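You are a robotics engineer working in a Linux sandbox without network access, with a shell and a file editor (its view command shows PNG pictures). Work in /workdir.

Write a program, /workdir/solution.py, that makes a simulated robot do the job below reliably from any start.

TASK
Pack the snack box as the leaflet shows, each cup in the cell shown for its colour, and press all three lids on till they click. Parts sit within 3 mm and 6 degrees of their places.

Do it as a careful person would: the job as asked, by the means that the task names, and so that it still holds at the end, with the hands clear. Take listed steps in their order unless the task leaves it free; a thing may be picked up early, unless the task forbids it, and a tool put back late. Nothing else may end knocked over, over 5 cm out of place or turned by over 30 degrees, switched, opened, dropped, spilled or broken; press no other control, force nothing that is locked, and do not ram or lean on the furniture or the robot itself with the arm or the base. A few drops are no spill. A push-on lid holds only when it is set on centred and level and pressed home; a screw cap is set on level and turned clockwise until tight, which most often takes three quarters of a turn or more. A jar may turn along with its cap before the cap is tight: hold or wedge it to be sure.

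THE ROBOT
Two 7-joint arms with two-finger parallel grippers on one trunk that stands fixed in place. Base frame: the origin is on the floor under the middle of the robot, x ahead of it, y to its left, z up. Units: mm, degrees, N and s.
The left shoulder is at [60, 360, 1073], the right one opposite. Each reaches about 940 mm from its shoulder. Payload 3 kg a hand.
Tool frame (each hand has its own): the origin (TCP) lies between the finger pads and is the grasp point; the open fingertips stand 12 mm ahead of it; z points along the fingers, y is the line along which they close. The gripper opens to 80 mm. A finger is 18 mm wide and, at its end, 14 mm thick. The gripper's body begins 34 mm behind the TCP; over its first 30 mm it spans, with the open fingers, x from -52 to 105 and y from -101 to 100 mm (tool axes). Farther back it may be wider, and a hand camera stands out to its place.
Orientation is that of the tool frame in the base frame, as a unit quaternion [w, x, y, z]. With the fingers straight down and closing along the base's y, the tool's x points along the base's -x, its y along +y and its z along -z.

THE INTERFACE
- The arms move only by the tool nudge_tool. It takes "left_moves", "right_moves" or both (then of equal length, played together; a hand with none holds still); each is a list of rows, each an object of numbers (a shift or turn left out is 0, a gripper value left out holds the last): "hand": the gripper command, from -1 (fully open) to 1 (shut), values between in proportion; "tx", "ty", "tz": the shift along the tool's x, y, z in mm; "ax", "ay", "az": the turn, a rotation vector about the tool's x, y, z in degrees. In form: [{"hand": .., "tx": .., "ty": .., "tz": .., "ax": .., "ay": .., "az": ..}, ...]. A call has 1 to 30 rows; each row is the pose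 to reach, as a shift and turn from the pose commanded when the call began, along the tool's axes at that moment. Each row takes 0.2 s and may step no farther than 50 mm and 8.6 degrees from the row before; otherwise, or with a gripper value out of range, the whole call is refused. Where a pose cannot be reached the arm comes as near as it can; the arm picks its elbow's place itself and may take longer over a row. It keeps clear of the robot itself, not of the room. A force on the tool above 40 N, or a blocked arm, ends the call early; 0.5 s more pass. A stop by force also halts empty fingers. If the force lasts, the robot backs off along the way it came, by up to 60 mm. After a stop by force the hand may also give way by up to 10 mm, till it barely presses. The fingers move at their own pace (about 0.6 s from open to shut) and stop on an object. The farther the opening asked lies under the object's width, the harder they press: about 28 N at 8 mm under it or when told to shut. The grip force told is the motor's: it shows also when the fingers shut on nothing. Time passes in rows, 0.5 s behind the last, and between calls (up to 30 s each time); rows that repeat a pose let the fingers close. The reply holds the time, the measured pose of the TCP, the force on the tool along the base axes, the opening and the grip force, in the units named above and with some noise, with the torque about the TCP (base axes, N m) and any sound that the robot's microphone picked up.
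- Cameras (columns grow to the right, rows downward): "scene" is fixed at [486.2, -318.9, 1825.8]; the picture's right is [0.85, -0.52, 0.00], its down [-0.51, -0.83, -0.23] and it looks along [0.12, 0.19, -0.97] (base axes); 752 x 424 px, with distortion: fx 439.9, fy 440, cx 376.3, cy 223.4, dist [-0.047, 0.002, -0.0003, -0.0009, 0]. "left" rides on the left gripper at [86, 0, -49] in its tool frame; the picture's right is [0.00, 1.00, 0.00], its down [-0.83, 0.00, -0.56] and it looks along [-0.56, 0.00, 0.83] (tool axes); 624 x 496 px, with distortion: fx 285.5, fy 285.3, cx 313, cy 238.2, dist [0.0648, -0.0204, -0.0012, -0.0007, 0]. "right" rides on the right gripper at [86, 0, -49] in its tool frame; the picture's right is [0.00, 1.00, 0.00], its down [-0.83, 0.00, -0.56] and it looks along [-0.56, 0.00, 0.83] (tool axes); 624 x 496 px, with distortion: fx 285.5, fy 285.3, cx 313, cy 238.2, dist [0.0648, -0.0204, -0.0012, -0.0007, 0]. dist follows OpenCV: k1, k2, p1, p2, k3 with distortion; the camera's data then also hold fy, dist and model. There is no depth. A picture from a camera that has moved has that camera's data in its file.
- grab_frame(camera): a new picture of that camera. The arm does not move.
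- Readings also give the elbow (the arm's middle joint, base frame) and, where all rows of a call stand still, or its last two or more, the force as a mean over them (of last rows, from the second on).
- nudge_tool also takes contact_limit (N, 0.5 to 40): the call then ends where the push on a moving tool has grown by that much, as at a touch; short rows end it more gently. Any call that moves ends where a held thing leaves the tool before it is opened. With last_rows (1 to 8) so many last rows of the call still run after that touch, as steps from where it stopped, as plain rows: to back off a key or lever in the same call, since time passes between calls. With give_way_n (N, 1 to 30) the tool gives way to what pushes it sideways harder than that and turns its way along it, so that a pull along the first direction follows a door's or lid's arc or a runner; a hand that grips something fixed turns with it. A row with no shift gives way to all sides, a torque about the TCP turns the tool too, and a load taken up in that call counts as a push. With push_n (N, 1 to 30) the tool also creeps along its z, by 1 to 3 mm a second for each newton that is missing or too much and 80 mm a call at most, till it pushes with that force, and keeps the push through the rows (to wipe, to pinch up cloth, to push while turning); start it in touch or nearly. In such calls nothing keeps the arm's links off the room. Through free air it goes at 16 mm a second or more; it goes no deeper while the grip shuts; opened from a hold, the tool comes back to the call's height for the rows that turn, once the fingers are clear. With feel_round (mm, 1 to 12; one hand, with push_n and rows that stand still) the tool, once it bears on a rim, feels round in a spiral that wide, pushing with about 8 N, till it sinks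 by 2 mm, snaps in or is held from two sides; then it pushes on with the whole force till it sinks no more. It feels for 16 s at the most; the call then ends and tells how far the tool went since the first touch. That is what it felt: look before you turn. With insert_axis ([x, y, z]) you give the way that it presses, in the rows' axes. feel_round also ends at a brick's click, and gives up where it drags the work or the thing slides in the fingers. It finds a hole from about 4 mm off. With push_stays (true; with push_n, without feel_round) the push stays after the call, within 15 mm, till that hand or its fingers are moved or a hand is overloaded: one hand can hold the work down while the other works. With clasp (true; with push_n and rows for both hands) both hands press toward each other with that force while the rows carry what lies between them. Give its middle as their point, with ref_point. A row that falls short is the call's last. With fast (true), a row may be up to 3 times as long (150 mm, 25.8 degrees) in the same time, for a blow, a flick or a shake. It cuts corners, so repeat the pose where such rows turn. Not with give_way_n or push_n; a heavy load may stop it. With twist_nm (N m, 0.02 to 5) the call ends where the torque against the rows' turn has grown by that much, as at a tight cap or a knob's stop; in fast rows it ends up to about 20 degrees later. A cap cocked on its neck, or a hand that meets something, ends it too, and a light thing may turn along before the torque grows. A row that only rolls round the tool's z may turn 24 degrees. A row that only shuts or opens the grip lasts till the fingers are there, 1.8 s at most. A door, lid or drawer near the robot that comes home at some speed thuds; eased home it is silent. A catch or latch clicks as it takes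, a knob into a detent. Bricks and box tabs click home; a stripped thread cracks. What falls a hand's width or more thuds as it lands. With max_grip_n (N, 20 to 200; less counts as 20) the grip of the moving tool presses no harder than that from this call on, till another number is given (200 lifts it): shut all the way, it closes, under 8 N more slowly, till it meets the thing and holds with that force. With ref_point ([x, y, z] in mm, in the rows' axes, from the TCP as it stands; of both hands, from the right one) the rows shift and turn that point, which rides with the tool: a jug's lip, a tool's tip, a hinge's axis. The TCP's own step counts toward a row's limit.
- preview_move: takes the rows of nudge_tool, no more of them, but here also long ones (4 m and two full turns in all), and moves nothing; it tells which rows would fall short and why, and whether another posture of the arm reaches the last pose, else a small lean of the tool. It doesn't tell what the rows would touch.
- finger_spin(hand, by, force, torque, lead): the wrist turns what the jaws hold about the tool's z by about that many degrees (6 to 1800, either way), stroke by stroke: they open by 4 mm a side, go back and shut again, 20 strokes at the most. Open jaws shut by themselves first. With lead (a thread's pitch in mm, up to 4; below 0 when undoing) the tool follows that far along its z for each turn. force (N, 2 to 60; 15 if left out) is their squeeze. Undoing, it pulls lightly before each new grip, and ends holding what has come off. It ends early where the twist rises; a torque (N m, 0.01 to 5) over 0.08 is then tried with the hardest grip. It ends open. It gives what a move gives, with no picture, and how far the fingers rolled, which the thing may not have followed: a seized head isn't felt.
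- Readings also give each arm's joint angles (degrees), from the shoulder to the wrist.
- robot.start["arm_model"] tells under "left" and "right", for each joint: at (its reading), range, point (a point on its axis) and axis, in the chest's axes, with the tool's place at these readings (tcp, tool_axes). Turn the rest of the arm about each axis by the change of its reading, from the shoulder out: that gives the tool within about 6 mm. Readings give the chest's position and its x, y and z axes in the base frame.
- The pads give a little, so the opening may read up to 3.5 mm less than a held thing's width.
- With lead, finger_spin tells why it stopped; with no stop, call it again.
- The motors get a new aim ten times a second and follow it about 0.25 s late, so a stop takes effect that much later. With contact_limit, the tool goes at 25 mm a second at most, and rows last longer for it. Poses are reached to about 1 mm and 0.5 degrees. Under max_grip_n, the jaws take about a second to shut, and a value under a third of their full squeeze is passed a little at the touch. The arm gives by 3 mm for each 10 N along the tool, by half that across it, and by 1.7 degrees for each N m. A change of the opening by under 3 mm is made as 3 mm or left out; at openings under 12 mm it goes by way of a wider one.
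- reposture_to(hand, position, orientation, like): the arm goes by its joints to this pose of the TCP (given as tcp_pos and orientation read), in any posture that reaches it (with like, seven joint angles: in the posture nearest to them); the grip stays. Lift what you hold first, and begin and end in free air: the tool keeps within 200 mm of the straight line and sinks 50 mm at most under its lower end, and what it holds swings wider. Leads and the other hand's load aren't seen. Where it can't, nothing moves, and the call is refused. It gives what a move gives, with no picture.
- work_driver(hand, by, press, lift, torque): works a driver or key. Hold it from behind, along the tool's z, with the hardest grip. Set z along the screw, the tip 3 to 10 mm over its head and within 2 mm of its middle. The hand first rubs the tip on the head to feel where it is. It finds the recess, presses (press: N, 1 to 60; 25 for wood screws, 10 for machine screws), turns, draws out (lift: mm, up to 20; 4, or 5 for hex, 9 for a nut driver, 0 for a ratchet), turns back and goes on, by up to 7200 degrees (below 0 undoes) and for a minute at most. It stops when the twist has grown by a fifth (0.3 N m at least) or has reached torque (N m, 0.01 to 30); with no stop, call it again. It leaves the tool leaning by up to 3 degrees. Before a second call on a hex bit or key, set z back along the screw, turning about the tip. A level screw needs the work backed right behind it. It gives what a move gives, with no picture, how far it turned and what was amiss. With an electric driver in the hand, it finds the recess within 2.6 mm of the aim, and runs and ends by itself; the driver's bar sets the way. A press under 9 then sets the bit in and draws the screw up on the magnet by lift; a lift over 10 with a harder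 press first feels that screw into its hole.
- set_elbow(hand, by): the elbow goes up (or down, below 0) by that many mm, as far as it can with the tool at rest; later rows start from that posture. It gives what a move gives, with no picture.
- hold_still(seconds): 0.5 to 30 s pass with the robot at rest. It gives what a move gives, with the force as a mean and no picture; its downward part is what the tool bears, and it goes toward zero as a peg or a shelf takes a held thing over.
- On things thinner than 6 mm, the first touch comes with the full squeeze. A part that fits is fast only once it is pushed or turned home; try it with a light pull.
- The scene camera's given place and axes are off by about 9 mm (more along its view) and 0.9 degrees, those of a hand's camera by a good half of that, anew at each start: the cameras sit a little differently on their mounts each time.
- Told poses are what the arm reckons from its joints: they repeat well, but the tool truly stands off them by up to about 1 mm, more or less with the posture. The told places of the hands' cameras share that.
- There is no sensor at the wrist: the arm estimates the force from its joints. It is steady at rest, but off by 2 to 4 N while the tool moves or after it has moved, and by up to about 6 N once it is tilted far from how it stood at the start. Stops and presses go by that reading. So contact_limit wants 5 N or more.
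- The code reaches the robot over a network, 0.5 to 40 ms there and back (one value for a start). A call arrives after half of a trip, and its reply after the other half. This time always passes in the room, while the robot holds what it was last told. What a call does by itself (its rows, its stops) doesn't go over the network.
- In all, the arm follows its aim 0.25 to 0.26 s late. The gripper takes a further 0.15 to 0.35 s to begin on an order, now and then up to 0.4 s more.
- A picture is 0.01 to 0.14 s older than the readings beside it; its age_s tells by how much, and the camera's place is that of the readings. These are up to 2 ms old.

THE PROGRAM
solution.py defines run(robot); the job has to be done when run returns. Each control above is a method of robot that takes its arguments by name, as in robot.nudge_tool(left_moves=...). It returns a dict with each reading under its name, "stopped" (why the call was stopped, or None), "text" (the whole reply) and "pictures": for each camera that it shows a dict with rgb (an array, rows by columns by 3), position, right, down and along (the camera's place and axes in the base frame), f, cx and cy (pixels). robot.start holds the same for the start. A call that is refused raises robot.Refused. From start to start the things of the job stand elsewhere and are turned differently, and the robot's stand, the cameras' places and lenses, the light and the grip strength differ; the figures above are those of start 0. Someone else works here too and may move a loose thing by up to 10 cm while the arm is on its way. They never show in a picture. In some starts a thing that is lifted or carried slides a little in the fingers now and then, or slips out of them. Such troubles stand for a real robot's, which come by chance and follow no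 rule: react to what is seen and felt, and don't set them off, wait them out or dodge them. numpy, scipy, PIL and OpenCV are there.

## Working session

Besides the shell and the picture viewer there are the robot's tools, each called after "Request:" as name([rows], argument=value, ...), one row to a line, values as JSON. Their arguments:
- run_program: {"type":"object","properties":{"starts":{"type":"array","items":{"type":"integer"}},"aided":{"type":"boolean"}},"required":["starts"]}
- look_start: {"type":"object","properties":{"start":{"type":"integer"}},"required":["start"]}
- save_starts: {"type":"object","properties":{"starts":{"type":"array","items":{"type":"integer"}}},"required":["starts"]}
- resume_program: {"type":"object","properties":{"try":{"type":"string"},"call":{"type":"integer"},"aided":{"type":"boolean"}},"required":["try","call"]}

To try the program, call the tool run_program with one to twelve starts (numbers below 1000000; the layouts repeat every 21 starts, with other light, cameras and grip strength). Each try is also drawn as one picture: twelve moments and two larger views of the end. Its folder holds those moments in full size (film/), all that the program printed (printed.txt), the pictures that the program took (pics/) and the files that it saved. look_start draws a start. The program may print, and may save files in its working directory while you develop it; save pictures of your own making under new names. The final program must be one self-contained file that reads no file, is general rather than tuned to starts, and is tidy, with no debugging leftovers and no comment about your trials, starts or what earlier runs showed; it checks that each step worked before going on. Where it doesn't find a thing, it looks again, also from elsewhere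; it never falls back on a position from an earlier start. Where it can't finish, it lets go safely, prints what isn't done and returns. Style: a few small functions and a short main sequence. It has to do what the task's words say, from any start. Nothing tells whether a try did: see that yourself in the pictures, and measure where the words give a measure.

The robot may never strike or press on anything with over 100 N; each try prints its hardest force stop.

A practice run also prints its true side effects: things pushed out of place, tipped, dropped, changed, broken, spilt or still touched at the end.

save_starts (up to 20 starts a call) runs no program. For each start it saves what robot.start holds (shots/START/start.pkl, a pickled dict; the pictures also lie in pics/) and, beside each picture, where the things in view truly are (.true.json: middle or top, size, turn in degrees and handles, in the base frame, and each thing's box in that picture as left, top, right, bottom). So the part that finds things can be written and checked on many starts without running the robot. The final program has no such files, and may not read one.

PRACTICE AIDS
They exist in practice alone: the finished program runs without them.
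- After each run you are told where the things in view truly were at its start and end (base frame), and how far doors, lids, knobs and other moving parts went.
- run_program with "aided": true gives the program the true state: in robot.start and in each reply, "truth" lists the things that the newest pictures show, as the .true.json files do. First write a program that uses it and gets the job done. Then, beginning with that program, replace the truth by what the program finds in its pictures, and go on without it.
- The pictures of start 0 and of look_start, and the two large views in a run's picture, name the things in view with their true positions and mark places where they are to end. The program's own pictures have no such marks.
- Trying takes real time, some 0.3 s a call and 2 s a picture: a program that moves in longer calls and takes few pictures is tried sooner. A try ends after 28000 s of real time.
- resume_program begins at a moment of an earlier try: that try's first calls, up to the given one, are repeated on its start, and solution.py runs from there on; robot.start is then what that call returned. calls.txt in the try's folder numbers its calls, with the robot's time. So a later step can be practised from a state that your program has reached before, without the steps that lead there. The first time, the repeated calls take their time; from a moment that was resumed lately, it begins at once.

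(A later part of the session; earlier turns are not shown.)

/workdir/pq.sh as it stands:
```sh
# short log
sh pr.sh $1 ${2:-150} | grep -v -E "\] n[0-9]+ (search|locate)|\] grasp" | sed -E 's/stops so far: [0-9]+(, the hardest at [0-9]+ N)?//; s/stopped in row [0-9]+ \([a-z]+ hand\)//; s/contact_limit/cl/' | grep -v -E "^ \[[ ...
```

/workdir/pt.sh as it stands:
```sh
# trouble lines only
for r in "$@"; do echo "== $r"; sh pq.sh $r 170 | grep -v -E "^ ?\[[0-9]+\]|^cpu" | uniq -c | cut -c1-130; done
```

```bash
cd /workdir && ls runs | tail -20 && sh pt.sh $(ls runs | grep ^018)
```

```text
016_start34
016_start36
016_start38
016_start39
017_start23
017_start24
017_start25
017_start27
017_start28
017_start30
017_start31
017_start32
017_start38
017_start39
018_start33
018_start35
018_start37
018_start40
018_start42
018_start43
== 018_start33
      1 block: TEST drop at row 6/4+15
      1 long: TEST drop at row 5/4+16
      1 cheese cup: TEST drop at row 4/4+8
      1 hummus pot: TEST drop at row 6/4+16
      1 hummus pot: TEST drop at row 3/4+18
      1 box lid: it is no longer where it was
== 018_start35
      1 short: it slipped out of the right hand
      1 block: TEST drop at row 13/4+16
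      1 block: it had to be drawn clear first
      1 cheese cup: TEST drop at row 2/4+12
      1 cucumber cup: TEST drop at row 10/4+13
      1 pepper cup: : the held thing left the tool; the commanded pose is now the measured one
      1 pepper cup: the fingers missed it
      1 dip lid: TEST drop at row 3/4+20
      1 dip lid: it slipped out of the right hand
== 018_start37
      1 block: TEST drop at row 4/4+20
      1 long: TEST drop at row 6/4+11
      1 cheese cup: TEST drop at row 9/4+14
      1 cucumber cup: TEST drop at row 13/4+19
      1 pepper cup: TEST drop at row 3/4+18
      1 hummus pot: TEST drop at row 5/4+15
      1 hummus pot: it slipped out of the right hand
      1 dip lid: TEST drop at row 2/4+18
      1 box lid: it is no longer where it was
      1 box lid: : the held thing left the tool; the commanded pose is now the measured one
== 018_start40
      1 short: it slipped out of the right hand
      1 block: TEST drop at row 4/4+8
      1 block: TEST drop at row 4/4+20
      1 long: it slipped out of the right hand
      4 long: the fingers did not get round it
      1 long: it had to be drawn clear first
      2 long: the fingers did not get round it
      1 long: it had to be drawn clear first
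      2 long: the fingers did not get round it
      1 long: it had to be drawn clear first
      1 TEST gave up: long the long divider could not be packed
      1 Stopped, as the long could not be packed. Not done: long divider, olive cup, cheese cup, cucumber cup, pepper cup, hummus 
== 018_start42
      1 block: TEST drop at row 2/4+13
      1 block: TEST drop at row 6/4+17
      1 block: TEST drop at row 8/4+20
      1 long: TEST drop at row 2/4+10
      1 olive cup: TEST drop at row 9/4+21
      1 cheese cup: TEST drop at row 10/4+15
      1 cheese cup: it slipped out of the right hand
      1 cucumber cup: TEST drop at row 9/5+19
      1 pepper cup: TEST drop at row 3/4+19
      1 dip lid: TEST drop at row 13/4+19
      1 dip lid: TEST drop at row 11/4+19
== 018_start43
      1 block: TEST drop at row 7/4+17
      1 block: TEST drop at row 9/4+22
      1 long: TEST drop at row 2/4+11
      1 long: the fingers did not get round it
      1 long: it had to be drawn clear first
      1 long: the fingers did not get round it
      1 long: it had to be drawn clear first
      1 long: : the force on the tool passed its limit at 40 N (the readings are from after the stop); the commanded pose is now t
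      1 long: it had to be drawn clear first
      1 cucumber cup: TEST drop at row 3/4+16
      1 hummus pot: it slipped out of the right hand
      1 box lid: TEST drop at row 5/4+18
```

```bash
cd /workdir && cat mk.sh && wc -l src/*.py && cat src/1_parts.py src/2_vision.py
```

```text
# sh mk.sh [python lines for the test harness] [harness file]
cd /workdir; python3 - "$1" "$2" <<'P'
import sys
t=sys.argv[1]+'\n'+(open(sys.argv[2]).read() if sys.argv[2] else '')
open('src/8_conf.py','w').write('\nDEV = '+repr(t)+'\n')
P
cat src/[1-9]*.py > solution.py; python3 -c "import runpy; runpy.run_path('solution.py')"
  168 src/1_parts.py
  283 src/2_vision.py
  165 src/3_arm.py
  176 src/4_table.py
  168 src/5_grasp.py
  355 src/6_job.py
    2 src/8_conf.py
   52 src/9_dev.py
 1369 total
"""Pack the snack box in the leaflet's order, guided by the two hand cameras.

Poses are 4x4 matrices in mm. A part's origin is the middle of its foot, x its long side.
"""
from contextlib import suppress
from dataclasses import dataclass
from functools import cache
from itertools import product

import cv2
import numpy as np
from numpy.linalg import inv, norm
from scipy.spatial.transform import Rotation


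class Trouble(Exception):
    """A step did not work out; point is where its part may be looked for."""

    def __init__(self, text, point=None):
        super().__init__(text)
        self.point = point


class Lost(Exception):
    """The job cannot go on."""


# ---------------------------------------------------------------- geometry

def pose(shift=(0, 0, 0), turn=(0, 0, 0)):
    T = np.eye(4)
    T[:3, :3], T[:3, 3] = Rotation.from_rotvec(turn, degrees=True).as_matrix(), shift
    return T


def flat(x, y, z, yaw=0):
    return pose((x, y, z), (0, 0, yaw))


def down(point, yaw, pitch=0):
    """Fingers down with the camera looking toward yaw; pitch raises the camera's side."""
    return flat(*point, yaw) @ pose(turn=(0, 180 + pitch, 0))


def raised(T, by):
    return pose((0, 0, by)) @ T


def backed(T, by):
    return T @ pose((0, 0, -by))


def apply(T, points):
    return np.asarray(points, float) @ T[:3, :3].T + T[:3, 3]


def screw(T):
    """Shift and rotation vector of a pose."""
    return np.r_[T[:3, 3], Rotation.from_matrix(T[:3, :3]).as_rotvec(degrees=True)]


def gap(A, B):
    """How far two poses lie apart, a degree counting as a millimetre."""
    return norm(screw(inv(A) @ B))


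def heading(T):
    return np.degrees(np.arctan2(-T[0, 1], T[1, 1]))


def tilt(T):
    return np.degrees(np.arccos(np.clip(T[2, 2], -1, 1)))


def azimuth(vector):
    return np.degrees(np.arctan2(vector[1], vector[0]))


def wrap(angle, middle=0):
    return (angle - middle + 180) % 360 - 180 + middle


def unit(vector):
    return vector / norm(vector)


def slab(length, width, z0, z1, radius=0.0, x=0.0, y=0.0, taper=0.0):
    """Corners of a prism with rounded upright edges, its foot narrower by taper."""
    a = np.radians(np.add.outer([0, 90, 180, 270], np.linspace(0, 90, 2 + int(radius / 2.5))))
    hubs = np.array([[1, 1], [-1, 1], [-1, -1], [1, -1]]) * [length / 2 - radius, width / 2 - radius]
    rings = [(hubs[:, None] + [x, y] + r * np.dstack([np.cos(a), np.sin(a)])).reshape(-1, 2)
             for r in (radius - taper, radius)]
    return np.vstack([np.c_[ring, np.full(len(ring), z)] for ring, z in zip(rings, (z0, z1))])


# ---------------------------------------------------------------- the parts

TABLE, TRAY = 740.0, 8.0
RIM, FLOOR, DECK = 54.0, 4.0, 24.0  # above the box's foot: its rim, its floor, the blocks' top

WOOD = np.array([1.28, 1, .7])  # the table's red, green and blue in white light

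# hue, half the hue range, least saturation
COLOURS = {"teal": (174, 22, .3), "blue": (200, 27, .125), "red": (2, 13, .55),
           "orange": (23, 10, .6), "yellow": (45, 13, .58), "green": (98, 32, .28),
           "purple": (276, 40, .22), "wood": (31, 14, .24)}

# pieces: convex outlines; width and tips: what the jaws close on, and how high they end
@dataclass(frozen=True, eq=False)
class Kind:
    name: str
    colour: str
    pieces: list
    height: float
    width: float
    tips: float
    round: bool = False
    notches: tuple = ()

    @property
    def middle(self):
        return pose((0, 0, self.height / 2))

    @property
    def lying(self):
        return pose((0, 0, np.vstack(self.pieces)[:, 1].max()), (88, 0, 0)) @ inv(self.middle)

    @property
    def body(self):
        return self.pieces + [LID_DOME] * (self is LID)


def cup(name, colour):
    return Kind(name, colour, [slab(52, 52, 0, 43.6, 26, taper=3)], 44, 51, 33, True)


BOX = Kind("box", "teal", [slab(204, 138, 0, 53.2, 5), slab(213.8, 147.8, 40.2, 43.4)], 50, 3, 45.5)
SHORT = Kind("short divider", "white", [slab(130, 3, 0, 48)], 48, 3, 30, notches=[(0, 0, 42)])
LONG = Kind("long divider", "white", [slab(196, 3, 0, 27.5)], 27.5, 3, 9, notches=[(33, 0, 6), (-33, 0, 6)])
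BLOCK = Kind("cooling block", "blue", [slab(50, 58, 0, 18.3, 9, x) for x in (38, -38)]
             + [slab(60, 29.7, 0, 18.3)], 20, 30, 10)
OLIVE, CHEESE = cup("olive cup", "purple"), cup("cheese cup", "yellow")
CUCUMBER, PEPPER = cup("cucumber cup", "green"), cup("pepper cup", "red")
POT = cup("hummus pot", "orange")
DIP_LID = Kind("dip lid", "white", [slab(57.6, 57.6, 0, 11.5, 28.8)], 12, 58, 2, True)
LID = Kind("box lid", "teal", [slab(70.5, 15.7, 39, 58.3, 2.5)], 60, 15.7, 43)
LID_DOME = slab(213, 147, 0, 40, 5)
DIVIDERS, CUPS, LIDS = (SHORT, LONG), (OLIVE, CHEESE, CUCUMBER, PEPPER, POT), (DIP_LID, LID)


def centre(kind, T):
    return (T @ kind.middle)[:3, 3]


def fallen(kind, T):
    return tilt(T) > 40 if kind in CUPS else kind in DIVIDERS and abs(T[2, 1]) > .5


@cache
def hand_pieces(opening):
    """The fingers, the gripper's body and its camera as blocks in the tool frame."""
    fingers = [slab(wide, thick, z0, z1, y=side * (opening / 2 + out))
               for side in (1, -1)
               for wide, thick, z0, z1, out in ((18, 14, -7, 12, 7), (20, 14, -16, -7, 13),
                                                (21, 18, -36, -16, 17.5))]
    return fingers + [slab(64, 202, -90, -35), slab(104, 50, -90, -48),
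                      slab(45, 50, -80, -34, x=83)]


# ---------------------------------------------------------------- seeing

class View:
    """A hand camera picture, undistorted and white-balanced on the table, with the hand's pose for it."""

    def __init__(self, picture, arm):
        self.arm, self.hand = arm, arm.pose
        self.K = np.array([[picture["f"], 0, picture["cx"]],
                           [0, picture.get("fy", picture["f"]), picture["cy"]], [0, 0, 1]])
        size = picture["rgb"].shape[1::-1]
        u, v = cv2.initUndistortRectifyMap(self.K, np.array(picture.get("dist", [0] * 5), float),
                                           None, self.K, size, cv2.CV_32FC1)
        rgb = cv2.remap(picture["rgb"].astype(np.float32) / 255, u, v, cv2.INTER_LINEAR)
        self.rgb, self.masks = cv2.GaussianBlur(rgb, (0, 0), .7), {}
        if arm.balance is None:
            wood = np.median(self.rgb[self.mask("wood") > .5], axis=0)
            arm.balance = np.clip(np.nan_to_num(WOOD * wood[1] / wood, nan=1), .85, 1.15).astype(np.float32)
        self.rgb, self.masks = self.rgb * arm.balance, {}
        self.open = ((u > 4) & (v > 4) & (u < size[0] - 5) & (v < size[1] - 5)).astype(np.float32)
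        self.hide(hand_pieces(arm.opening)[:-2], self.hand, 8 if arm.calibrated else 40)

    def project(self, points, mount=None):
        camera = self.hand @ (self.arm.mount if mount is None else mount)
        rays = (points - camera[:3, 3]) @ camera[:3, :3] @ self.K.T
        return rays[..., :2] / np.maximum(rays[..., 2:], 1)

    def hide(self, pieces, T, margin=8):
        """Leave out what these pieces cover."""
        for piece in pieces:
            if apply(inv(self.hand @ self.arm.mount) @ T, piece)[:, 2].max() > 0:
                hull = cv2.convexHull(np.clip(self.project(apply(T, piece)), -9e3, 9e3).astype(np.int32))
                cv2.fillConvexPoly(self.open, hull, 0)
                cv2.polylines(self.open, [hull], True, 0, margin)

    def mask(self, colour):
        """How well each pixel matches a colour, from 0 to 1."""
        if colour not in self.masks:
            hue, sat, value = cv2.split(cv2.cvtColor(self.rgb, cv2.COLOR_RGB2HSV))
            if colour == "white":
                fits = np.clip((self.paleness(value) - .5) / .4, 0, 1) * np.clip(3.5 - 10 * sat, 0, 1)
            else:
                middle, span, least = COLOURS[colour]
                fits = (np.clip(3 - 3 * abs(wrap(hue - middle)) / span, 0, 1)
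                        * np.clip((sat - least) / .12 + .5, 0, 1))
            if colour == "blue":
                fits *= np.clip((self.paleness(value) - .2) / .25, 0, 1)
            self.masks[colour] = fits.astype(np.float32)
        return self.masks[colour]

    def paleness(self, value):
        """Each pixel's weakest channel against the brightness of the table."""
        wood = value[self.mask("wood") > .9]
        return self.rgb.min(2) / np.median(wood if wood.size > 2000 else value)

    def overhead(self, colour, grid):
        """The colour's mask at these points of the room, NaN where they are not in sight."""
        pixels = self.project(grid)
        return np.where(sample(self.open, pixels) > .99, sample(self.mask(colour), pixels), np.nan)


def sample(image, pixels):
    return cv2.remap(image, np.clip(pixels, -9, 9e3).astype(np.float32), None, cv2.INTER_LINEAR)


def border(view, pieces, T, mount):
    """Points round the pieces' picture, their normals, and a pixel's distance outside it."""
    points, normals, lines = [], [], []
    for piece in pieces:
        pixels = np.clip(view.project(apply(T, piece), mount), -900, 1500)
        a = cv2.convexHull(pixels.astype(np.float32), returnPoints=False)[:, 0]
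        b = np.roll(a, -1)
        length = norm(pixels[b] - pixels[a], axis=1) + 1e-9
        out = (pixels[b] - pixels[a])[:, ::-1] * [1, -1] / length[:, None]
        count = (length / 2.5 + .8).astype(int)
        side = np.repeat(range(len(a)), count)
        part = ((np.arange(len(side)) - (count.cumsum() - count)[side] + .5) / count[side])[:, None]
        points.append(piece[a[side]] * (1 - part) + piece[b[side]] * part)
        normals.append(out[side])
        lines.append((out, (out * pixels[a]).sum(1)))

    def beyond(pixels):
        return np.min([(pixels @ out.T - offset).max(1) for out, offset in lines], axis=0)

    points, normals = np.vstack(points), np.vstack(normals)
    outer = beyond(view.project(apply(T, points), mount)) > -.1
    return points[outer], normals[outer], beyond


def outline(view, kind, T, reach=0, mount=None):
    """Points where the part's colour may end: its silhouette and, as shaded sides lose their
    colour, the edge of its top. Sides too narrow to tell the two apart are left out."""
    points, normals, beyond = border(view, kind.pieces, T, mount)
    outer = np.ones(len(points), bool)
    pixels = view.project(apply(T, points), mount)
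    keep = points[:, 2] > 20  # the box's foot is lost in its shadow
    if kind is not BOX:
        rings = [piece.reshape(2, -1, 3)[int(T[2, 2] > -.7)] for piece in kind.pieces]
        top, top_normals, beyond_top = border(view, rings, T, mount)
        top_pixels = view.project(apply(T, top), mount)
        side = np.r_[beyond_top(pixels), -beyond(top_pixels)]
        points, normals = np.vstack([points, top]), np.vstack([normals, top_normals])
        pixels, outer = np.vstack([pixels, top_pixels]), np.r_[outer, np.zeros(len(top), bool)]
        keep = (side > reach + 2) | outer & ((side < .7) | (reach == 0))
    if len(pixels):
        keep = keep & (sample(view.open, pixels[None])[0] > .99)
    return points[keep], pixels[keep], normals[keep], outer[keep]


def edge_offsets(view, colour, pixels, normals, reach):
    """How far out along each normal the colour ends; NaN where no such edge is near."""
    steps = np.arange(-reach - 3, reach + 3.1, .5)
    line = pixels[:, None] + steps[:, None] * normals[:, None]
    rgb, inside = sample(view.rgb, line), sample(view.mask(colour), line)
    own = (rgb * inside[..., None] ** 2).sum((0, 1)) + 1e-6
    own, ground = own / norm(own), rgb[:, 12:] / (norm(rgb[:, 12:], axis=2, keepdims=True) + 1e-6)
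    apart = own - (.6 if colour == "white" else .97) * (ground @ own)[..., None] * ground
    change = ((rgb[:, 4:-8] - rgb[:, 8:-4]) * apart).sum(2).clip(0)
    ends = np.maximum(inside[:, :-12], inside[:, 3:-9]) - np.minimum(inside[:, 12:], inside[:, 9:-3])
    ends *= sample(view.open, line)[:, 6:-6]
    steps, rows = steps[6:-6], np.arange(len(pixels))
    best = np.argmax(change * ends * np.exp(-.5 * (steps / reach) ** 2), axis=1).clip(1, len(steps) - 2)
    before, peak, after = (change[rows, best + k] for k in (-1, 0, 1))
    finer = np.clip((before - after) / np.minimum(2 * (before - 2 * peak + after), -1e-6), -1, 1)
    return np.where((ends[rows, best] > .25) & (peak > .004), steps[best] + finer / 2, np.nan)


def match(view, kind, T, reach, mount=None):
    """Outline points, their normals and the edge pixels found for them."""
    points, pixels, normals, _ = outline(view, kind, T, reach, mount)
    if not len(points):
        return points, normals, pixels
    offsets = edge_offsets(view, kind.colour, pixels, normals, reach)
    found = np.isfinite(offsets)
    return points[found], normals[found], (pixels + offsets[:, None] * normals)[found]


def evidence(view, kind, T):
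    """How many outline points the picture bears out, and how many it should."""
    _, pixels, normals, outer = outline(view, kind, T)
    if outer.sum() < 20:
        return 0, 1
    return min(outer.sum(), np.sum(abs(edge_offsets(view, kind.colour, pixels, normals, 3)) < 2)), outer.sum()


def support(view, kind, T):
    return np.divide(*evidence(view, kind, T))


def align(kind, views, model, spread, reaches):
    """Parameters that put the outline on the edges; model maps them to (pose, camera mount)."""
    x, spread = np.zeros(len(spread)), np.array(spread, float) + 1e-4
    for reach in reaches:
        T, mount = model(x)
        matches = [match(view, kind, T, reach, mount) for view in views]

        def misfit(x):
            T, mount = model(x)
            return np.concatenate([((view.project(apply(T, points), mount) - edges) * normals).sum(1)
                                   for view, (points, normals, edges) in zip(views, matches)])

        r = misfit(x)
        J = np.array([(misfit(x + step) - r) * 100 for step in np.eye(len(x)) / 100]).T
        move = np.zeros(len(x))
        for scale in (reach, reach / 2, reach / 3, reach / 3):
            weighted = J.T * .4 / (1 + ((r + J @ move) / scale) ** 2)
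            move = -np.linalg.solve(weighted @ J + np.diag(spread ** -2), weighted @ r + x / spread ** 2)
        x = x + move
    return model(x)


def fit(kind, T, views, spread, reaches=(8, 5, 3, 2), about=None):
    """Refine a part's pose; spread is its freedom in shift and turn, in the frame about."""
    about = T if about is None else about
    rest = inv(about) @ T
    return align(kind, views, lambda x: (about @ pose(x[:3], x[3:]) @ rest, None), spread, reaches)[0]


def levelled(kind, T):
    """The pose without such leans as are too slight to be told from none."""
    turn = np.degrees(np.cross(np.eye(3)[abs(T[2, :3]).argmax()], T[2, :3])) * np.sign(max(T[2, :3], key=abs))
    slight = 8 if T[2, 2] < -.9 else 2 if fallen(kind, T) else (10, 3, 3) if kind in DIVIDERS else 4
    return T @ kind.middle @ pose(turn=np.where(abs(turn) < slight, turn, 0)) @ inv(kind.middle)


def slid_along(kind, T, views):
    """Move a divider's pose along its length to where it covers the most white."""
    half, shifts = kind.pieces[0][:, 0].max(), np.arange(-64, 65)
    x, z = np.meshgrid(np.arange(-half - 64, half + 65), np.linspace(.8, 1, 5) * kind.height)
    white = np.nansum([view.overhead("white", apply(T, np.dstack([x, 0 * x, z]))) - .15 for view in views], (0, 1))
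    score = np.convolve(white, np.ones(int(2 * half) + 1), "valid") - .15 * len(views) * abs(shifts)
    return T @ pose((shifts[score.argmax()], 0, 0))


def settle(kind, T, views, lean=10):
    """Refine the pose of a loose part; lean is how far the tilt of a tilted one may be off."""
    if kind is BOX:
        return fit(kind, T, views, (20, 20, .3 if views[0].arm.calibrated else 15, 0, 0, 10), (16, 16, 8, 5, 3, 2))
    if tilt(T) < 4:
        lean = 1 if kind in DIVIDERS or kind is LID else 10
    spread = (10, 10, lean / 2, lean, lean, 0 if kind.round else 8)
    T = fit(kind, T, views, spread, (10, 8, 5, 3, 2), T @ kind.middle if kind.round else pose(centre(kind, T)))
    if kind in DIVIDERS:
        T = slid_along(kind, T, views)
        T = fit(kind, T, views, spread, (5, 3, 2), pose(centre(kind, T)))
    spread = (5, 5, lean / 4, 0, 0, 0 if kind.round else 3)
    return fit(kind, levelled(kind, T), views, spread, (5, 3, 2), pose(centre(kind, T)))


def stencil(kind, T, cell):
    """Weights that respond to the border of a part seen from above."""
    pieces = [apply(T, piece)[:, :2] for piece in kind.pieces]
    half = int((norm(np.vstack(pieces), axis=1).max() + 7) / cell)
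    top = np.zeros((2 * half + 1,) * 2, np.uint8)
    for piece in pieces:
        cv2.fillConvexPoly(top, cv2.convexHull(((piece / cell + half) * 16).astype(np.int32)), 1, shift=4)
    band = cv2.getStructuringElement(cv2.MORPH_ELLIPSE, (7, 7))
    inner, outer = top - cv2.erode(top, band), cv2.dilate(top, band) - top
    return (inner / inner.sum() - outer / outer.sum()).astype(np.float32)


def table_grid(middle, radius, cell, z):
    x, y = np.meshgrid(*(np.arange(m - radius, m + radius, cell) for m in middle[:2]))
    return np.dstack([x, y, np.full(x.shape, z)])


def candidates(kind, views, middle, radius, rest):
    """Rough poses at which the pictures suggest a part that rests like that."""
    cell, standing = 3 if kind is BOX else 1.5, tilt(rest) < 45
    grid = table_grid(middle, radius, cell, apply(rest, (0, 0, kind.height))[2])
    seen = np.array([view.overhead(kind.colour, grid) for view in views])
    top = (np.nansum(seen, 0) / np.isfinite(seen).sum(0).clip(1)).astype(np.float32)
    yaws = [0] if kind.round and standing else np.arange(-90, 90, 2 if kind.width < 5 and standing else 6)
    scores = np.array([cv2.filter2D(top, -1, stencil(kind, flat(0, 0, 0, yaw) @ rest, cell)) for yaw in yaws])
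    score = scores.max(0)
    for _ in range(8):
        at = np.unravel_index(score.argmax(), score.shape)
        if score[at] < .15:
            break
        yield flat(*grid[at][:2], 0, yaws[scores[:, at[0], at[1]].argmax()]) @ rest
        score[norm(grid - grid[at], axis=2) < 25] = 0


def belief(kind, T, views):
    shares = [support(view, kind, T) for view in views if in_sight(view, kind, T)] or [0]
    return np.mean(shares) / 2 + max(shares) / 2


def detect(kind, views, middle, radius, foot):
    """Poses at which the pictures show a part standing at about that height, each with its belief."""
    poses = [settle(kind, T, views) for T in candidates(kind, views, middle, radius, flat(0, 0, foot))]
    found = [(belief(kind, T, views), T) for T in poses if kind is BOX or abs(T[2, 3] - foot) < 14]
    return sorted([item for item in found if item[0] > .62], key=lambda item: -item[0])


def stray_poses(kind, views, middle, radius):
    """Poses that a part may have come to: standing or lying, on the table or on other things."""
    for rest, ground in product([np.eye(4)] + [kind.lying] * (kind not in LIDS), (4, 30, 56)):
        turns = [0] if kind not in CUPS else [0, 180] if tilt(rest) < 45 else [0, 90, 180, 270]
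        for T, turn in product(candidates(kind, views, middle, radius, raised(rest, TABLE + ground)), turns):
            T = T @ kind.middle @ pose(turn=(0, turn, 0))
            yield settle(kind, fit(kind, T @ inv(kind.middle), views, [15] * 6, (20, 14, 10, 6, 4), T), views)


def right_way_up(kind, T, views):
    """Of the two poses with this outline, the upright one, or for a fallen divider the one that has
    the notches where the pictures do."""
    def filled(T):
        return np.nansum([view.overhead("white", apply(T, [kind.notches])) for view in views])

    both = T, T @ pose((0, 0, kind.height), (180, 0, 0))
    return T if kind in CUPS else min(both, key=filled if kind.notches and tilt(T) > 20 else tilt)


def in_sight(view, kind, T):
    corners = view.project(apply(T, np.vstack(kind.pieces)))
    return sample(view.open, corners[None]).mean() > .45


def covers(kind, T, point, margin=15):
    """Whether a point lies in the part or just beside it."""
    half = (*np.vstack(kind.pieces).max(0)[:2], kind.height / 2)
    return np.all(abs(apply(inv(T @ kind.middle), point)) < np.add(half, margin))
```

```bash
cd /workdir && cat src/3_arm.py src/4_table.py
```

```text
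# ---------------------------------------------------------------- moving

ROW = ("tx", "ty", "tz", "ax", "ay", "az")
CLEAR = TABLE + 82  # all that stands on the table ends below this height
AIM = 34  # the camera looks across the fingers at this angle
SPAN = 712  # the wrist gets this far from the shoulder
HAND, PALM = np.vstack(hand_pieces(80)), np.vstack(hand_pieces(80)[6:])


class Arm:
    """One arm with its gripper and camera."""

    def __init__(self, robot, side):
        self.robot, self.side, self.sign = robot, side, 1 if side == "left" else -1
        self.read(robot.start)
        picture, camera = robot.start["pictures"][side], np.eye(4)
        camera[:3] = np.transpose([picture[key] for key in ("right", "down", "along", "position")])
        self.mount = pose(*screw(inv(self.pose) @ camera).reshape(2, 3))
        self.shoulder = np.add(robot.start["chest position"], robot.start["arm_model"][side]["point"][1])
        self.aim, self.load, self.calibrated, self.clicked = self.pose, None, False, False
        self.far, self.wall, self.balance = np.inf, -np.inf, None

    def read(self, reply):
        w, x, y, z = reply[f"{self.side}_orientation"]
        turn = Rotation.from_quat([x, y, z, w]).as_rotvec(degrees=True)
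        self.pose = pose(reply[f"{self.side}_tcp_pos"], turn)
        self.opening, self.elbow = reply[f"{self.side}_opening"], np.array(reply[f"{self.side}_elbow"])
        self.joints = reply[f"{self.side}_joint angles"]

    def send(self, rows, **options):
        """Play rows; True where they ended at a touch that was asked for."""
        reply = self.robot.nudge_tool(**{f"{self.side}_moves": rows}, **options)
        self.read(reply)
        stop = reply["stopped"] or ""
        aim = self.aim @ pose(*np.reshape([rows[-1].get(key, 0) for key in ROW], (2, 3)))
        trust = 1 if stop or gap(aim, self.pose) > 3 or "push_n" in options else .2
        self.aim = aim @ pose(*screw(inv(aim) @ self.pose).reshape(2, 3) * trust)
        self.clicked |= "snap" in str(reply.get("heard"))
        if self.load and ("left the tool" in stop or self.opening < max(self.load.width - 5, 1.2)):
            self.load = None
            raise Trouble(f"it slipped out of the {self.side} hand", self.pose[:3, 3])
        if stop and "as was asked" not in stop:
            raise Trouble(stop)
        return bool(stop)

    def wrist(self, T):
        """The wrist's middle, from the shoulder, its axis and the forearm's direction at this pose."""
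        flange = T[:3, 3] - 207 * T[:3, 2] - self.shoulder
        axis = unit(np.cross((0, 0, 1), flange))
        for _ in range(3):
            hub = flange - 88 * np.cross(T[:3, 2], axis)
            span, level = norm(hub), norm(hub[:2])
            bend = .21 + np.arccos(min(1, (span ** 2 + 393 ** 2 - 327 ** 2) / (2 * 393 * span)))
            slope = np.arctan2(hub[2], level) - bend
            forearm = np.array([*hub[:2] / level * np.cos(slope), np.sin(slope)])
            axis = unit(np.cross(forearm, T[:3, 2]))
        return hub, axis, forearm

    def twist(self, T):
        """The last joint's angle from the middle of its range."""
        across = self.wrist(T)[1] @ T[:3, :3]
        return wrap(np.degrees(np.arctan2(-across[0], across[1])) + 45 * self.sign)

    def bearing(self, point):
        return azimuth(point[:2] - self.shoulder[:2])

    def strain(self, T):
        """How far a pose lies beyond easy reach or past the parts, toward the leaflet or the wall."""
        x, y, z = apply(T, HAND).T
        hub, axis, forearm = self.wrist(T)
        bend, swivel = np.degrees(np.arccos(np.clip(
            [forearm @ T[:3, 2], axis @ unit(np.cross((0, 0, 1), hub))], -1, 1)))
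        return np.clip([norm(hub) - SPAN, (310 - norm(hub)) / 2, abs(self.twist(T)) - 150, 1.5 * (24 - bend),
                        swivel - 110, max(x - .8 * (z - TABLE)) - self.far, self.wall - min(y)], 0, None).sum()

    def drawn_in(self, T, span):
        """The nearest pose at which the wrist is no farther out than that."""
        hub = self.wrist(T)[0]
        return pose(-unit(hub) * (1, 1, 0) * 1.1 * max(0, norm(hub) - span)) @ T

    def path(self, goal, pace):
        """Poses on the straight way to a goal, turning about the vertical the way the wrist can."""
        start, goal = self.aim, self.drawn_in(goal, SPAN + 12)
        way = goal[:3, 3] - start[:3, 3]
        _, _, z, w = Rotation.from_matrix((goal @ inv(start))[:3, :3]).as_quat()
        swing = wrap(2 * np.degrees(np.arctan2(z, w)), self.twist(goal) - self.twist(start))
        lean = screw(inv(flat(0, 0, 0, swing) @ start) @ goal)[3:]
        angle = abs(swing) + norm(lean)
        count = 1 + int(max(norm(way) / pace + angle / 16, angle / 8))
        for part in np.arange(1, count) / count:
            T = flat(0, 0, 0, swing * part) @ start @ pose(turn=lean * part)
            T[:3, 3] = start[:3, 3] + way * part
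            yield self.drawn_in(T, SPAN + 4)
        yield from (goal, goal)

    def move(self, goal, pace=40, **options):
        """Go straight to a pose, pace mm to a row; True where a touch ended the move."""
        for _ in range(5):
            rows = [dict(zip(ROW, screw(inv(self.aim) @ T).tolist())) for T in self.path(goal, pace)]
            if self.send(rows[:21], **options):
                return True
            if len(rows) <= 21:
                break
        return False

    def reach(self, goal, pace=15):
        self.move(goal, pace)
        if gap(self.pose, goal) > 3.5:
            raise Trouble(f"the {self.side} arm falls short of a pose")

    def lifted(self, T):
        """That pose, high enough for the hand and its load to pass over the table's things."""
        points = np.vstack([HAND, apply(self.load.held, np.vstack(self.load.kind.body))]) if self.load else HAND
        return raised(T, max(0, CLEAR - apply(T, points)[:, 2].min()))

    def travel(self, goal):
        near = gap(self.aim, pose((*goal[:2, 3], self.aim[2, 3])) @ pose(turn=screw(goal)[3:])) < 20
        for T in [] if near else [self.lifted(self.aim), self.lifted(goal)]:
            if min(gap(T, self.aim), gap(T, goal)) > 2:
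                self.move(T, 25 if self.load else 40)
        self.move(goal, 25 if self.load else 40)
        if abs(np.cross(unit(self.wrist(goal)[0] * (1, 1, 0)), self.elbow - self.shoulder)[2]) > 45:
            self.read(self.robot.set_elbow(hand=self.side, by=100))
            self.aim = self.pose
        if abs(self.joints[4]) > 125 or self.joints[5] < 0:
            self.unwind(goal)

    def unwind(self, goal):
        """Bring a wrist that has flipped over back to its usual posture."""
        high = raised(self.lifted(goal), 80)
        self.move(raised(self.aim, 80))
        x, y, z, w = Rotation.from_matrix(high[:3, :3]).as_quat()
        with suppress(self.robot.Refused):
            self.read(self.robot.reposture_to(hand=self.side, position=high[:3, 3].tolist(), orientation=[w, x, y, z],
                                              like=list(self.robot.start[f"{self.side}_joint angles"])))
        self.aim = self.pose
        self.move(goal, 25)

    def grip(self, opening):
        self.load = None
        self.send([{"hand": float(np.clip(1 - opening / 40, -1, 1))}] * 3)

    def look(self):
        return View(self.robot.grab_frame(camera=self.side)["pictures"][self.side], self)

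    def vantage(self, point, distance, turns=(0, -60, -120, -170, 60), steepest=10):
        """A steep view of a point that is in easy reach."""
        def view(turn, slant):
            T = down(point, self.bearing(point) + turn * self.sign, AIM - slant)
            return pose(point - apply(T @ self.mount, (0, 0, distance + max(0, slant - AIM) * 5))) @ T

        def cost(choice):
            T = view(*choice)
            return (self.strain(T) + choice[1] + abs(self.twist(T) - self.twist(self.aim)) / 30
                    + max(0, 360 - norm(self.wrist(T)[0])) / 4)

        return self.drawn_in(view(*min(product(turns, range(steepest, 65, 5)), key=cost)), SPAN)

    def look_from(self, T):
        if self.opening < 75:
            self.move(self.lifted(self.aim))
            self.grip(80)
        self.travel(T)
        return self.look()

# ---------------------------------------------------------------- the table

class Bench:
    """Both arms and what they have found out about the table."""

    def __init__(self, robot):
        self.left, self.right = self.arms = Arm(robot, "left"), Arm(robot, "right")
        self.box, self.looker, self.last_seen = None, None, None
        self.loose, self.packed, self.tried, self.dragged = [], [], [], []

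    def home(self, arm):
        """A pose out of the other arm's way, with the box in view."""
        x, y = (620, 0) if self.box is None else self.box[:2, 3]
        return down((max(540, x - 60), y + 20 + 350 * arm.sign, TABLE + 230), -90 * arm.sign, -12)

    def other(self, arm):
        return self.left if arm is self.right else self.right

    def use(self, arm):
        """Take the other arm out of this one's way."""
        other = self.other(arm)
        if gap(self.home(other), other.pose) > 30:
            other.travel(self.home(other))
        return arm

    def arm_for(self, point):
        return self.use(self.left if point[1] > self.box[1, 3] else self.right)

    def things(self):
        return [(BOX, self.box)] + self.loose + [(step.kind, self.box @ step.slot) for step in self.packed]

    def obstacles(self):
        return np.vstack([apply(T, edges(kind.body)) for kind, T in self.things()])


def box_shift(bench, view, least=.5):
    """Where the picture shows the box, if that is close to where it stood."""
    T = fit(BOX, bench.box, [view], (3, 3, 0, 0, 0, 1), (8, 5, 3, 2, 2))
    note("box", BOX, T, [view], bench.box)
    return T if view.arm.calibrated and support(view, BOX, T) > least else None


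def find_box(bench, arm):
    """Look for the box where it was last seen, then from farther away."""
    spots = [(650, 0, 380), (520, 0, 380), (780, 0, 380), (650, 150 * arm.sign, 380)]
    if bench.box is not None:
        spots.insert(0, (*bench.box[:2, 3], 230))
    for x, y, distance in spots:
        view = arm.look_from(arm.vantage(np.array([x, y, TABLE + 40]), distance))
        T = None if bench.box is None else box_shift(bench, view)
        for T in [T] if T is not None else [T for _, T in detect(BOX, [view], (x, y), 350, TABLE)]:
            ahead = -90 if bench.box is None else heading(bench.box)
            bench.box = flat(*T[:2, 3], TABLE, heading(T) + 180 * (abs(wrap(heading(T) - ahead)) > 90))
            bench.looker = arm
            note("found", BOX, bench.box, [view])
            return view
    raise Lost("the box is not to be seen")


def calibrate(bench, arm):
    """Find how the camera sits on the hand from several views of the box."""
    told = arm.mount
    for _ in range(3):
        find_box(bench, bench.use(arm))
        middle = apply(bench.box, (0, 0, 40))
        aside = apply(flat(0, 0, 0, arm.bearing(middle)), (0, 100, 0))
        views = [arm.look_from(arm.vantage(middle + side * aside, distance, [turn], slant))
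                 for turn, slant, distance, side in (
                     (60, 20, 210, 0), (0, 34, 300, 0), (0, 20, 250, 1), (0, 20, 250, -1),
                     (0, 4, 190, 0), (-60, 20, 210, 0), (-120, 14, 230, 0), (-170, 20, 210, 0))]
        box, arm.mount = align(
            BOX, views, lambda x: (bench.box @ flat(*x[:2], 0, x[2]), told @ pose(x[3:6], x[6:])),
            (15, 15, 3, 6, 6, 12, 1, 1, 1), (30, 20, 12, 8, 5, 3, 2, 2))
        note("calib", BOX, box, views)
        if min(support(view, BOX, box) for view in views) > .6:
            bench.box, arm.calibrated = box, True
            return
        arm.mount = told
    raise Lost(f"the {arm.side} camera's pictures of the box do not agree")


def survey(bench, arm, middle):
    """Pictures of this arm's side of the table."""
    bench.use(arm)
    return [arm.look_from(arm.vantage(np.array([middle[0] + x, middle[1] + y * arm.sign, TABLE]), 330, [0]))
            for x, y in ((-80, 220), (-60, 340), (120, 340), (100, 220))]


def take_stock(bench, views, middle):
    """Note the loose parts in both arms' pictures: the surest ones, and no more than the job takes."""
    wanted = [step.kind for step in STEPS]
    found = [(share, kind, T) for arm in bench.arms for kind in dict.fromkeys(wanted)
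             for share, T in detect(kind, views[arm], middle + (30, 290 * arm.sign), 380, TABLE + TRAY)
             if on_table(views[arm], T)]
    for _, kind, T in sorted(found, key=lambda item: -item[0]):
        if kind in wanted and not any(covers(*thing, centre(kind, T), 5) for thing in bench.things()):
            wanted.remove(kind)
            bench.loose.append((kind, T))
    note("loose", [(k.name, desc(T)) for k, T in bench.loose])


def on_table(views, T, margin=-20):
    """Whether a pose lies that far within the table's top as the pictures show it."""
    grid = table_grid(T[:2, 3], 300, 10, TABLE)
    wood = np.nan_to_num([view.overhead("wood", grid) for view in views]).mean(0) > .3
    hull = cv2.convexHull(grid[wood][:, :2].astype(np.float32)) if wood.sum() > 2 else None
    return hull is not None and cv2.pointPolygonTest(hull, tuple(T[:2, 3]), True) > margin


# ---------------------------------------------------------------- making the box reachable

def overreach(bench, box):
    """How far the box's cells lie beyond the reach of upright hands."""
    cells = apply(box, list(product((-67, 67), (-34, 34), [0])))
    return max(0, max(norm((cells - arm.shoulder)[:, :2], axis=1).max() for arm in bench.arms) - 775)


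def free_place(bench, views):
    """The nearest pose of the box, on bare table, at which both arms reach all its cells."""
    grid = table_grid(bench.box[:2, 3], 450, 5, TABLE)
    seen = np.nan_to_num([view.overhead("wood", grid) for view in views]).max(0)
    under_box = np.all(abs(apply(inv(bench.box), grid)[..., :2]) < (122, 89), axis=2)
    taken = cv2.medianBlur(((seen < .5) & ~under_box).astype(np.float32), 3)
    foot = np.array(list(product(np.linspace(-116, 116, 30), np.linspace(-83, 83, 22), [0])))

    def cost(step):
        stages = [pose((step[0] * part, step[1] * part, 0)) @ bench.box @ flat(0, 0, 0, step[2] * part)
                  for part in (.5, 1)]
        blocked = sum(sample(taken, (apply(T, foot) - grid[0, 0])[None, :, :2] / 5).sum() for T in stages)
        return overreach(bench, stages[1]) + 1.5 * blocked + .15 * norm(step[:2]) + .4 * abs(step[2])

    x, y, turn = min(product(range(-250, 30, 10), range(-120, 121, 10), (-24, -12, 0, 12, 24)), key=cost)
    return pose((x, y, 0)) @ bench.box @ flat(0, 0, 0, turn)


def bring_box(bench, goal):
    """Slide the box to a pose, holding it by its wall."""
    holds = [down((x, y, BOX.tips + 12), yaw + flip) for flip in (0, 180)
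             for x, y, yaw in ((0, 67.5, 0), (0, -67.5, 0), (100.5, 30, 90), (-100.5, -30, 90),
                               (100.5, -30, 90), (-100.5, 30, 90))]

    def cost(choice):
        arm, grasp = choice
        return sum(10 * arm.strain(raised(T @ grasp, 30)) + abs(arm.twist(T @ grasp)) / 30
                   + (T @ grasp)[0, 3] / 30 + abs(grasp[0, 3]) / 30 for T in (bench.box, goal))

    arm, grasp = min(product(bench.arms, holds), key=cost)
    find_box(bench, bench.use(arm))
    arm.travel(raised(bench.box @ grasp, 30))
    arm.grip(34)
    if not arm.move(bench.box @ grasp, 6, contact_limit=7):
        arm.grip(0)
        arm.move(raised(goal @ grasp, .5), 10, contact_limit=12)
        bench.box = flat(*(arm.pose @ inv(grasp))[:2, 3], TABLE, heading(arm.pose @ inv(grasp)))
        arm.grip(24)
    arm.move(raised(arm.aim, 40))
    find_box(bench, arm)


def prepare(bench):
    """Find the box and the parts, bring the box within reach and calibrate the cameras on it."""
    first = find_box(bench, bench.use(bench.left))
    middle = bench.box[:2, 3]
    views = {arm: survey(bench, arm, middle) for arm in bench.arms}
    goal = free_place(bench, [first] + views[bench.left] + views[bench.right])
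    note("bring", desc(bench.box), overreach(bench, bench.box), desc(goal), overreach(bench, goal))
    for _ in range(3):
        if overreach(bench, bench.box) - overreach(bench, goal) > 12:
            bring_box(bench, goal)
    for arm in bench.arms:
        calibrate(bench, arm)
    take_stock(bench, views, middle)
    x, y, _ = np.transpose([T[:3, 3] for _, T in bench.things()])
    for arm in bench.arms:
        arm.far, arm.wall = max(x) + 60, min(y) - 110
```

```bash
cd /workdir && cat src/5_grasp.py
```

```text
# ---------------------------------------------------------------- choosing a hold

HOPELESS = 200  # no hold is tried that costs more


def edges(pieces):
    """Points along the rims and sides of prisms."""
    points = []
    for piece in pieces:
        rings = piece.reshape(2, -1, 3)
        for a, b in zip(rings.swapaxes(0, 1), np.roll(rings, 1, axis=1).swapaxes(0, 1)):
            rims = np.linspace(a, b, 1 + int(norm(a[1] - b[1]) / 4), endpoint=False)
            points.append(np.linspace(rims[:, 0], rims[:, 1], 3).reshape(-1, 3))
    return np.vstack(points)


def clearance(hand, opening, obstacles):
    """The hand's least distance from the obstacles on its way in, negative where it hits one."""
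    points = apply(inv(hand), obstacles[norm(obstacles - hand[:3, 3], axis=1) < 160])
    return min(np.maximum(piece.min(0) - (0, 0, 50) - points, points - piece.max(0)).max(1).min(initial=50)
               for piece in hand_pieces(opening))


def awkwardness(bench, arm, hand, opening, obstacles):
    """What speaks against bringing the fingers to this pose, an earlier failure there included."""
    hub, axis, _ = arm.wrist(hand)
    offsets = obstacles - arm.shoulder - hub
    along = offsets @ axis
    wrist = np.maximum(norm(offsets - np.outer(along, axis), axis=1) - 60, abs(along - 37) - 100).min()
    body = apply(hand, PALM)[:, 2].min() - TABLE - TRAY
    room = min(wrist, body, clearance(hand, opening, obstacles))
    unlike = [norm(hand[:3, 3] - T[:3, 3]) + 40 * norm(np.cross(hand[:3, 1], T[:3, 1])) for T in bench.tried]
    return (4 * arm.strain(hand) + 15 * max(0, norm(hub) - SPAN - 8) + abs(arm.twist(hand)) / 90
            + 3 * max(0, 6 - room) + 20 * max(0, 2 - room) + sum(max(0, 50 - 2 * distance) for distance in unlike))


def hold(kind, pitch=0, aside=0):
    """The hand's pose on a part that it holds from above."""
    return down((-aside, 0, kind.tips + overhang(pitch)), 0, pitch)


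def overhang(pitch):
    """How far the fingertips of a pitched hand reach below its grasp point."""
    return 12 * np.cos(np.radians(pitch)) + 9 * abs(np.sin(np.radians(pitch)))


def plan_drop(arm, kind, held, place):
    """What the best turn of the part in its place costs, and that turn."""
    def cost(turn):
        hand = place @ turn @ inv(held)
        return 3 * arm.strain(hand) + abs(wrap(heading(hand) - arm.bearing(hand[:3, 3]))) / 30

    best = min((flat(0, 0, 0, turn) for turn in ((45, 135, 225, 315) if kind.round else (0, 180))), key=cost)
    return cost(best), best


def top_holds(bench, arm, step, asides=(0,)):
    """Holds from above, each with what it costs to set the part down with it."""
    kind = step.kind
    holds = [(hold(kind, pitch, aside), .3 * pitch + abs(aside) / 4)
             for pitch in range(0, 45 if kind.round else 25, 5) for aside in asides]
    return [(grasp, cost + plan_drop(arm, kind, inv(grasp), bench.box @ step.slot)[0]) for grasp, cost in holds]


def plan_grasp(bench, arm, step, T):
    """The best hold from above: its cost, the part's pose turned to suit it, and the hand's pose on that."""
    kind, obstacles = step.kind, bench.obstacles()

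    def cost(choice):
        turn, (grasp, drop) = choice
        hand = T @ flat(0, 0, 0, turn) @ grasp
        return (awkwardness(bench, arm, hand, kind.width + 16, obstacles) + drop
                + 15 * abs(hand[2, 1]) + 15 * max(0, -hand[2, 0]))

    choice = min(product(range(0, 360, 10 if kind.round else 180),
                         top_holds(bench, arm, step)), key=cost)
    note("grasp", choice[0], round(np.degrees(np.arcsin(choice[1][0][2, 0]))), round(cost(choice)))
    return cost(choice), T @ flat(0, 0, 0, choice[0]), choice[1][0]


def holds_on(kind, T):
    """Poses and widths at which a hand can close on a part: a fallen cup is taken near its foot,
    a fallen divider by its long edges."""
    if not fallen(kind, T):
        return [(T @ flat(0, 0, 0, turn) @ hold(kind, pitch), kind.width)
                for turn in range(0, 360, 20 if kind.round else 180) for pitch in (0, 20)]
    ways = list(product((0, 180), (0, 15, 30)))
    if kind.round and tilt(T) > 150:
        return [(down(apply(T, (0, 0, 6)), yaw, pitch), 47) for yaw in range(0, 360, 20) for pitch in (0, 15)]
    if kind.round:
        return [(down(apply(T, (0, 0, 14)), azimuth(T[:3, 2]) + flip, pitch), 48) for flip, pitch in ways]
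    holds = []
    for (flip, pitch), x in product(ways, (-56, -40, 40, 56) + (-85, 85) * (kind is LONG)):
        low, high = sorted(apply(T, [(x, 0, 0), (x, 0, kind.height)]), key=lambda end: end[2])
        point = (*(low + high)[:2] / 2, low[2] - 4.5 + overhang(pitch))
        if high[2] - low[2] < 21:
            holds.append((down(point, azimuth(T[:3, 0]) + flip, pitch), norm((high - low)[:2])))
    return holds


def difficulty(bench, arm, kind, T, obstacles):
    return min((awkwardness(bench, arm, hand, width + 14, obstacles) for hand, width in holds_on(kind, T)),
               default=2 * HOPELESS)


def plan_drag(bench, arm, kind, T, view):
    """What it costs to draw a part to where it can be held, the shut hand's pose on it, and the shift."""
    obstacles, middle, points = bench.obstacles(), centre(kind, T), apply(T, edges(kind.body))
    frame = flat(*middle[:2], TABLE + 4, azimuth(T[:3, 2]) + 90 if fallen(kind, T) else heading(T))
    rest = frame @ kind.lying if fallen(kind, T) else frame
    half, lowest = abs(apply(inv(frame), points)[:, :2]).max(0), points[:, 2].min()
    spots = [middle] + [middle + 20 * unit((arm.shoulder - middle) * (1, 1, 0))] * (kind is DIP_LID)
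    hands = sorted((backed(down(*way), 12) for way in product(spots, range(0, 360, 30), (0, 20, 35))),
                   key=lambda hand: awkwardness(bench, arm, hand, 0, obstacles) + abs(180 - tilt(hand)) / 5)[:8]
    higher = obstacles[obstacles[:, 2] > lowest + 3]

    def overlap(shift):
        return (half - abs(apply(inv(frame), higher - shift)[:, :2])).min(1).max(initial=0)

    def plan(shift):
        ground = apply(pose(shift) @ rest, edges(kind.body))[None]
        bare = np.nan_to_num(np.fmax(view.overhead("wood", ground), view.overhead(kind.colour, ground)), nan=.7)
        efforts = [sum(awkwardness(bench, arm, pose(shift * part) @ hand, 0, obstacles) for part in (0, 1))
                   for hand in hands]
        stuck = [unit(shift) @ unit(way) for start, way in bench.dragged if norm(start - middle) < 15]
        cost = (difficulty(bench, arm, kind, pose(shift) @ rest, obstacles) + min(efforts) + norm(shift) / 5
                + 15 * np.ptp(np.maximum.accumulate([overlap(shift * part) for part in np.linspace(0, 1, 9)]))
                + 100 * (lowest < TABLE + TRAY / 2) * (1 - bare.mean()) + 100 * np.sum(np.clip(stuck, 0, 1) ** 3))
        return cost, hands[np.argmin(efforts)], shift

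    shifts = [apply(flat(0, 0, 0, yaw), (length, 0, 0)) for yaw in range(0, 360, 24) for length in (35, 60, 90)]
    return min((plan(shift) for shift in shifts if on_table([view], pose(middle + shift), 25)),
               key=lambda plan: plan[0], default=(np.inf, None, None))


def meetings(bench, giver, side, grasp):
    """Poses of a part in the air at which the two holds lean apart, each toward its own arm."""
    across = unit(grasp[:3, 2] - side[:3, 2]) * giver.sign
    up = (side[:3, 0] + grasp[:3, 0]) / 20 - grasp[:3, 2] - side[:3, 2]
    up = unit(up - across * (across @ up))
    turn = np.eye(4)
    turn[:3, :3] = np.cross(across, up), across, up
    return [flat(x, bench.box[1, 3] + y * giver.sign, TABLE + 190, yaw) @ pose(turn=(0, lean, 0)) @ turn
            for x, y, yaw, lean in product((560, 620), (0, 110), (-30, 0, 30), (0, 20))]


def plan_handover(bench, giver, step, T):
    """The best handover: its cost, the first hold and its width, the second hold and its turn, where they meet."""
    kind, taker, obstacles = step.kind, bench.other(giver), bench.obstacles()
    holds = top_holds(bench, taker, step, [0] + [18, -18] * (kind in DIVIDERS) + [35, -35] * (kind is SHORT))
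    sides = [(awkwardness(bench, giver, hand, width + 14, obstacles), inv(T) @ hand, width)
             for hand, width in holds_on(kind, T)]
    pairs = []
    for first, side, width in sorted(sides, key=lambda item: item[0])[:20]:
        fingers = apply(side, edges(hand_pieces(width + 16)))
        turns = azimuth(side[:3, 1]) + np.arange(0, 360, 90) if kind.round else (0, 180)
        for (grasp, drop), turn in product(holds, [flat(0, 0, 0, turn) for turn in turns]):
            room = clearance(turn @ grasp, kind.width + 16, fingers)
            if room > 3:
                pairs.append((first + drop + max(0, 10 - room) + 10 * abs(side[2, 2]), side, width, grasp, turn))
    plans = [(cost + 4 * giver.strain(at @ side) + 4 * taker.strain(at @ turn @ grasp)
              + taker.strain(backed(at @ turn @ grasp, 110)), side, width, grasp, turn, at)
             for cost, side, width, grasp, turn in sorted(pairs, key=lambda pair: pair[0])[:80]
             for at in meetings(bench, giver, side, turn @ grasp)]
    plan = min(plans, key=lambda plan: plan[0], default=[np.inf])
    note("handover", round(plan[0], 1), sorted(round(s[0]) for s in sides)[:3], *[screw(p)[:3].round() for p in plan if np.ndim(p)])
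    return plan
```

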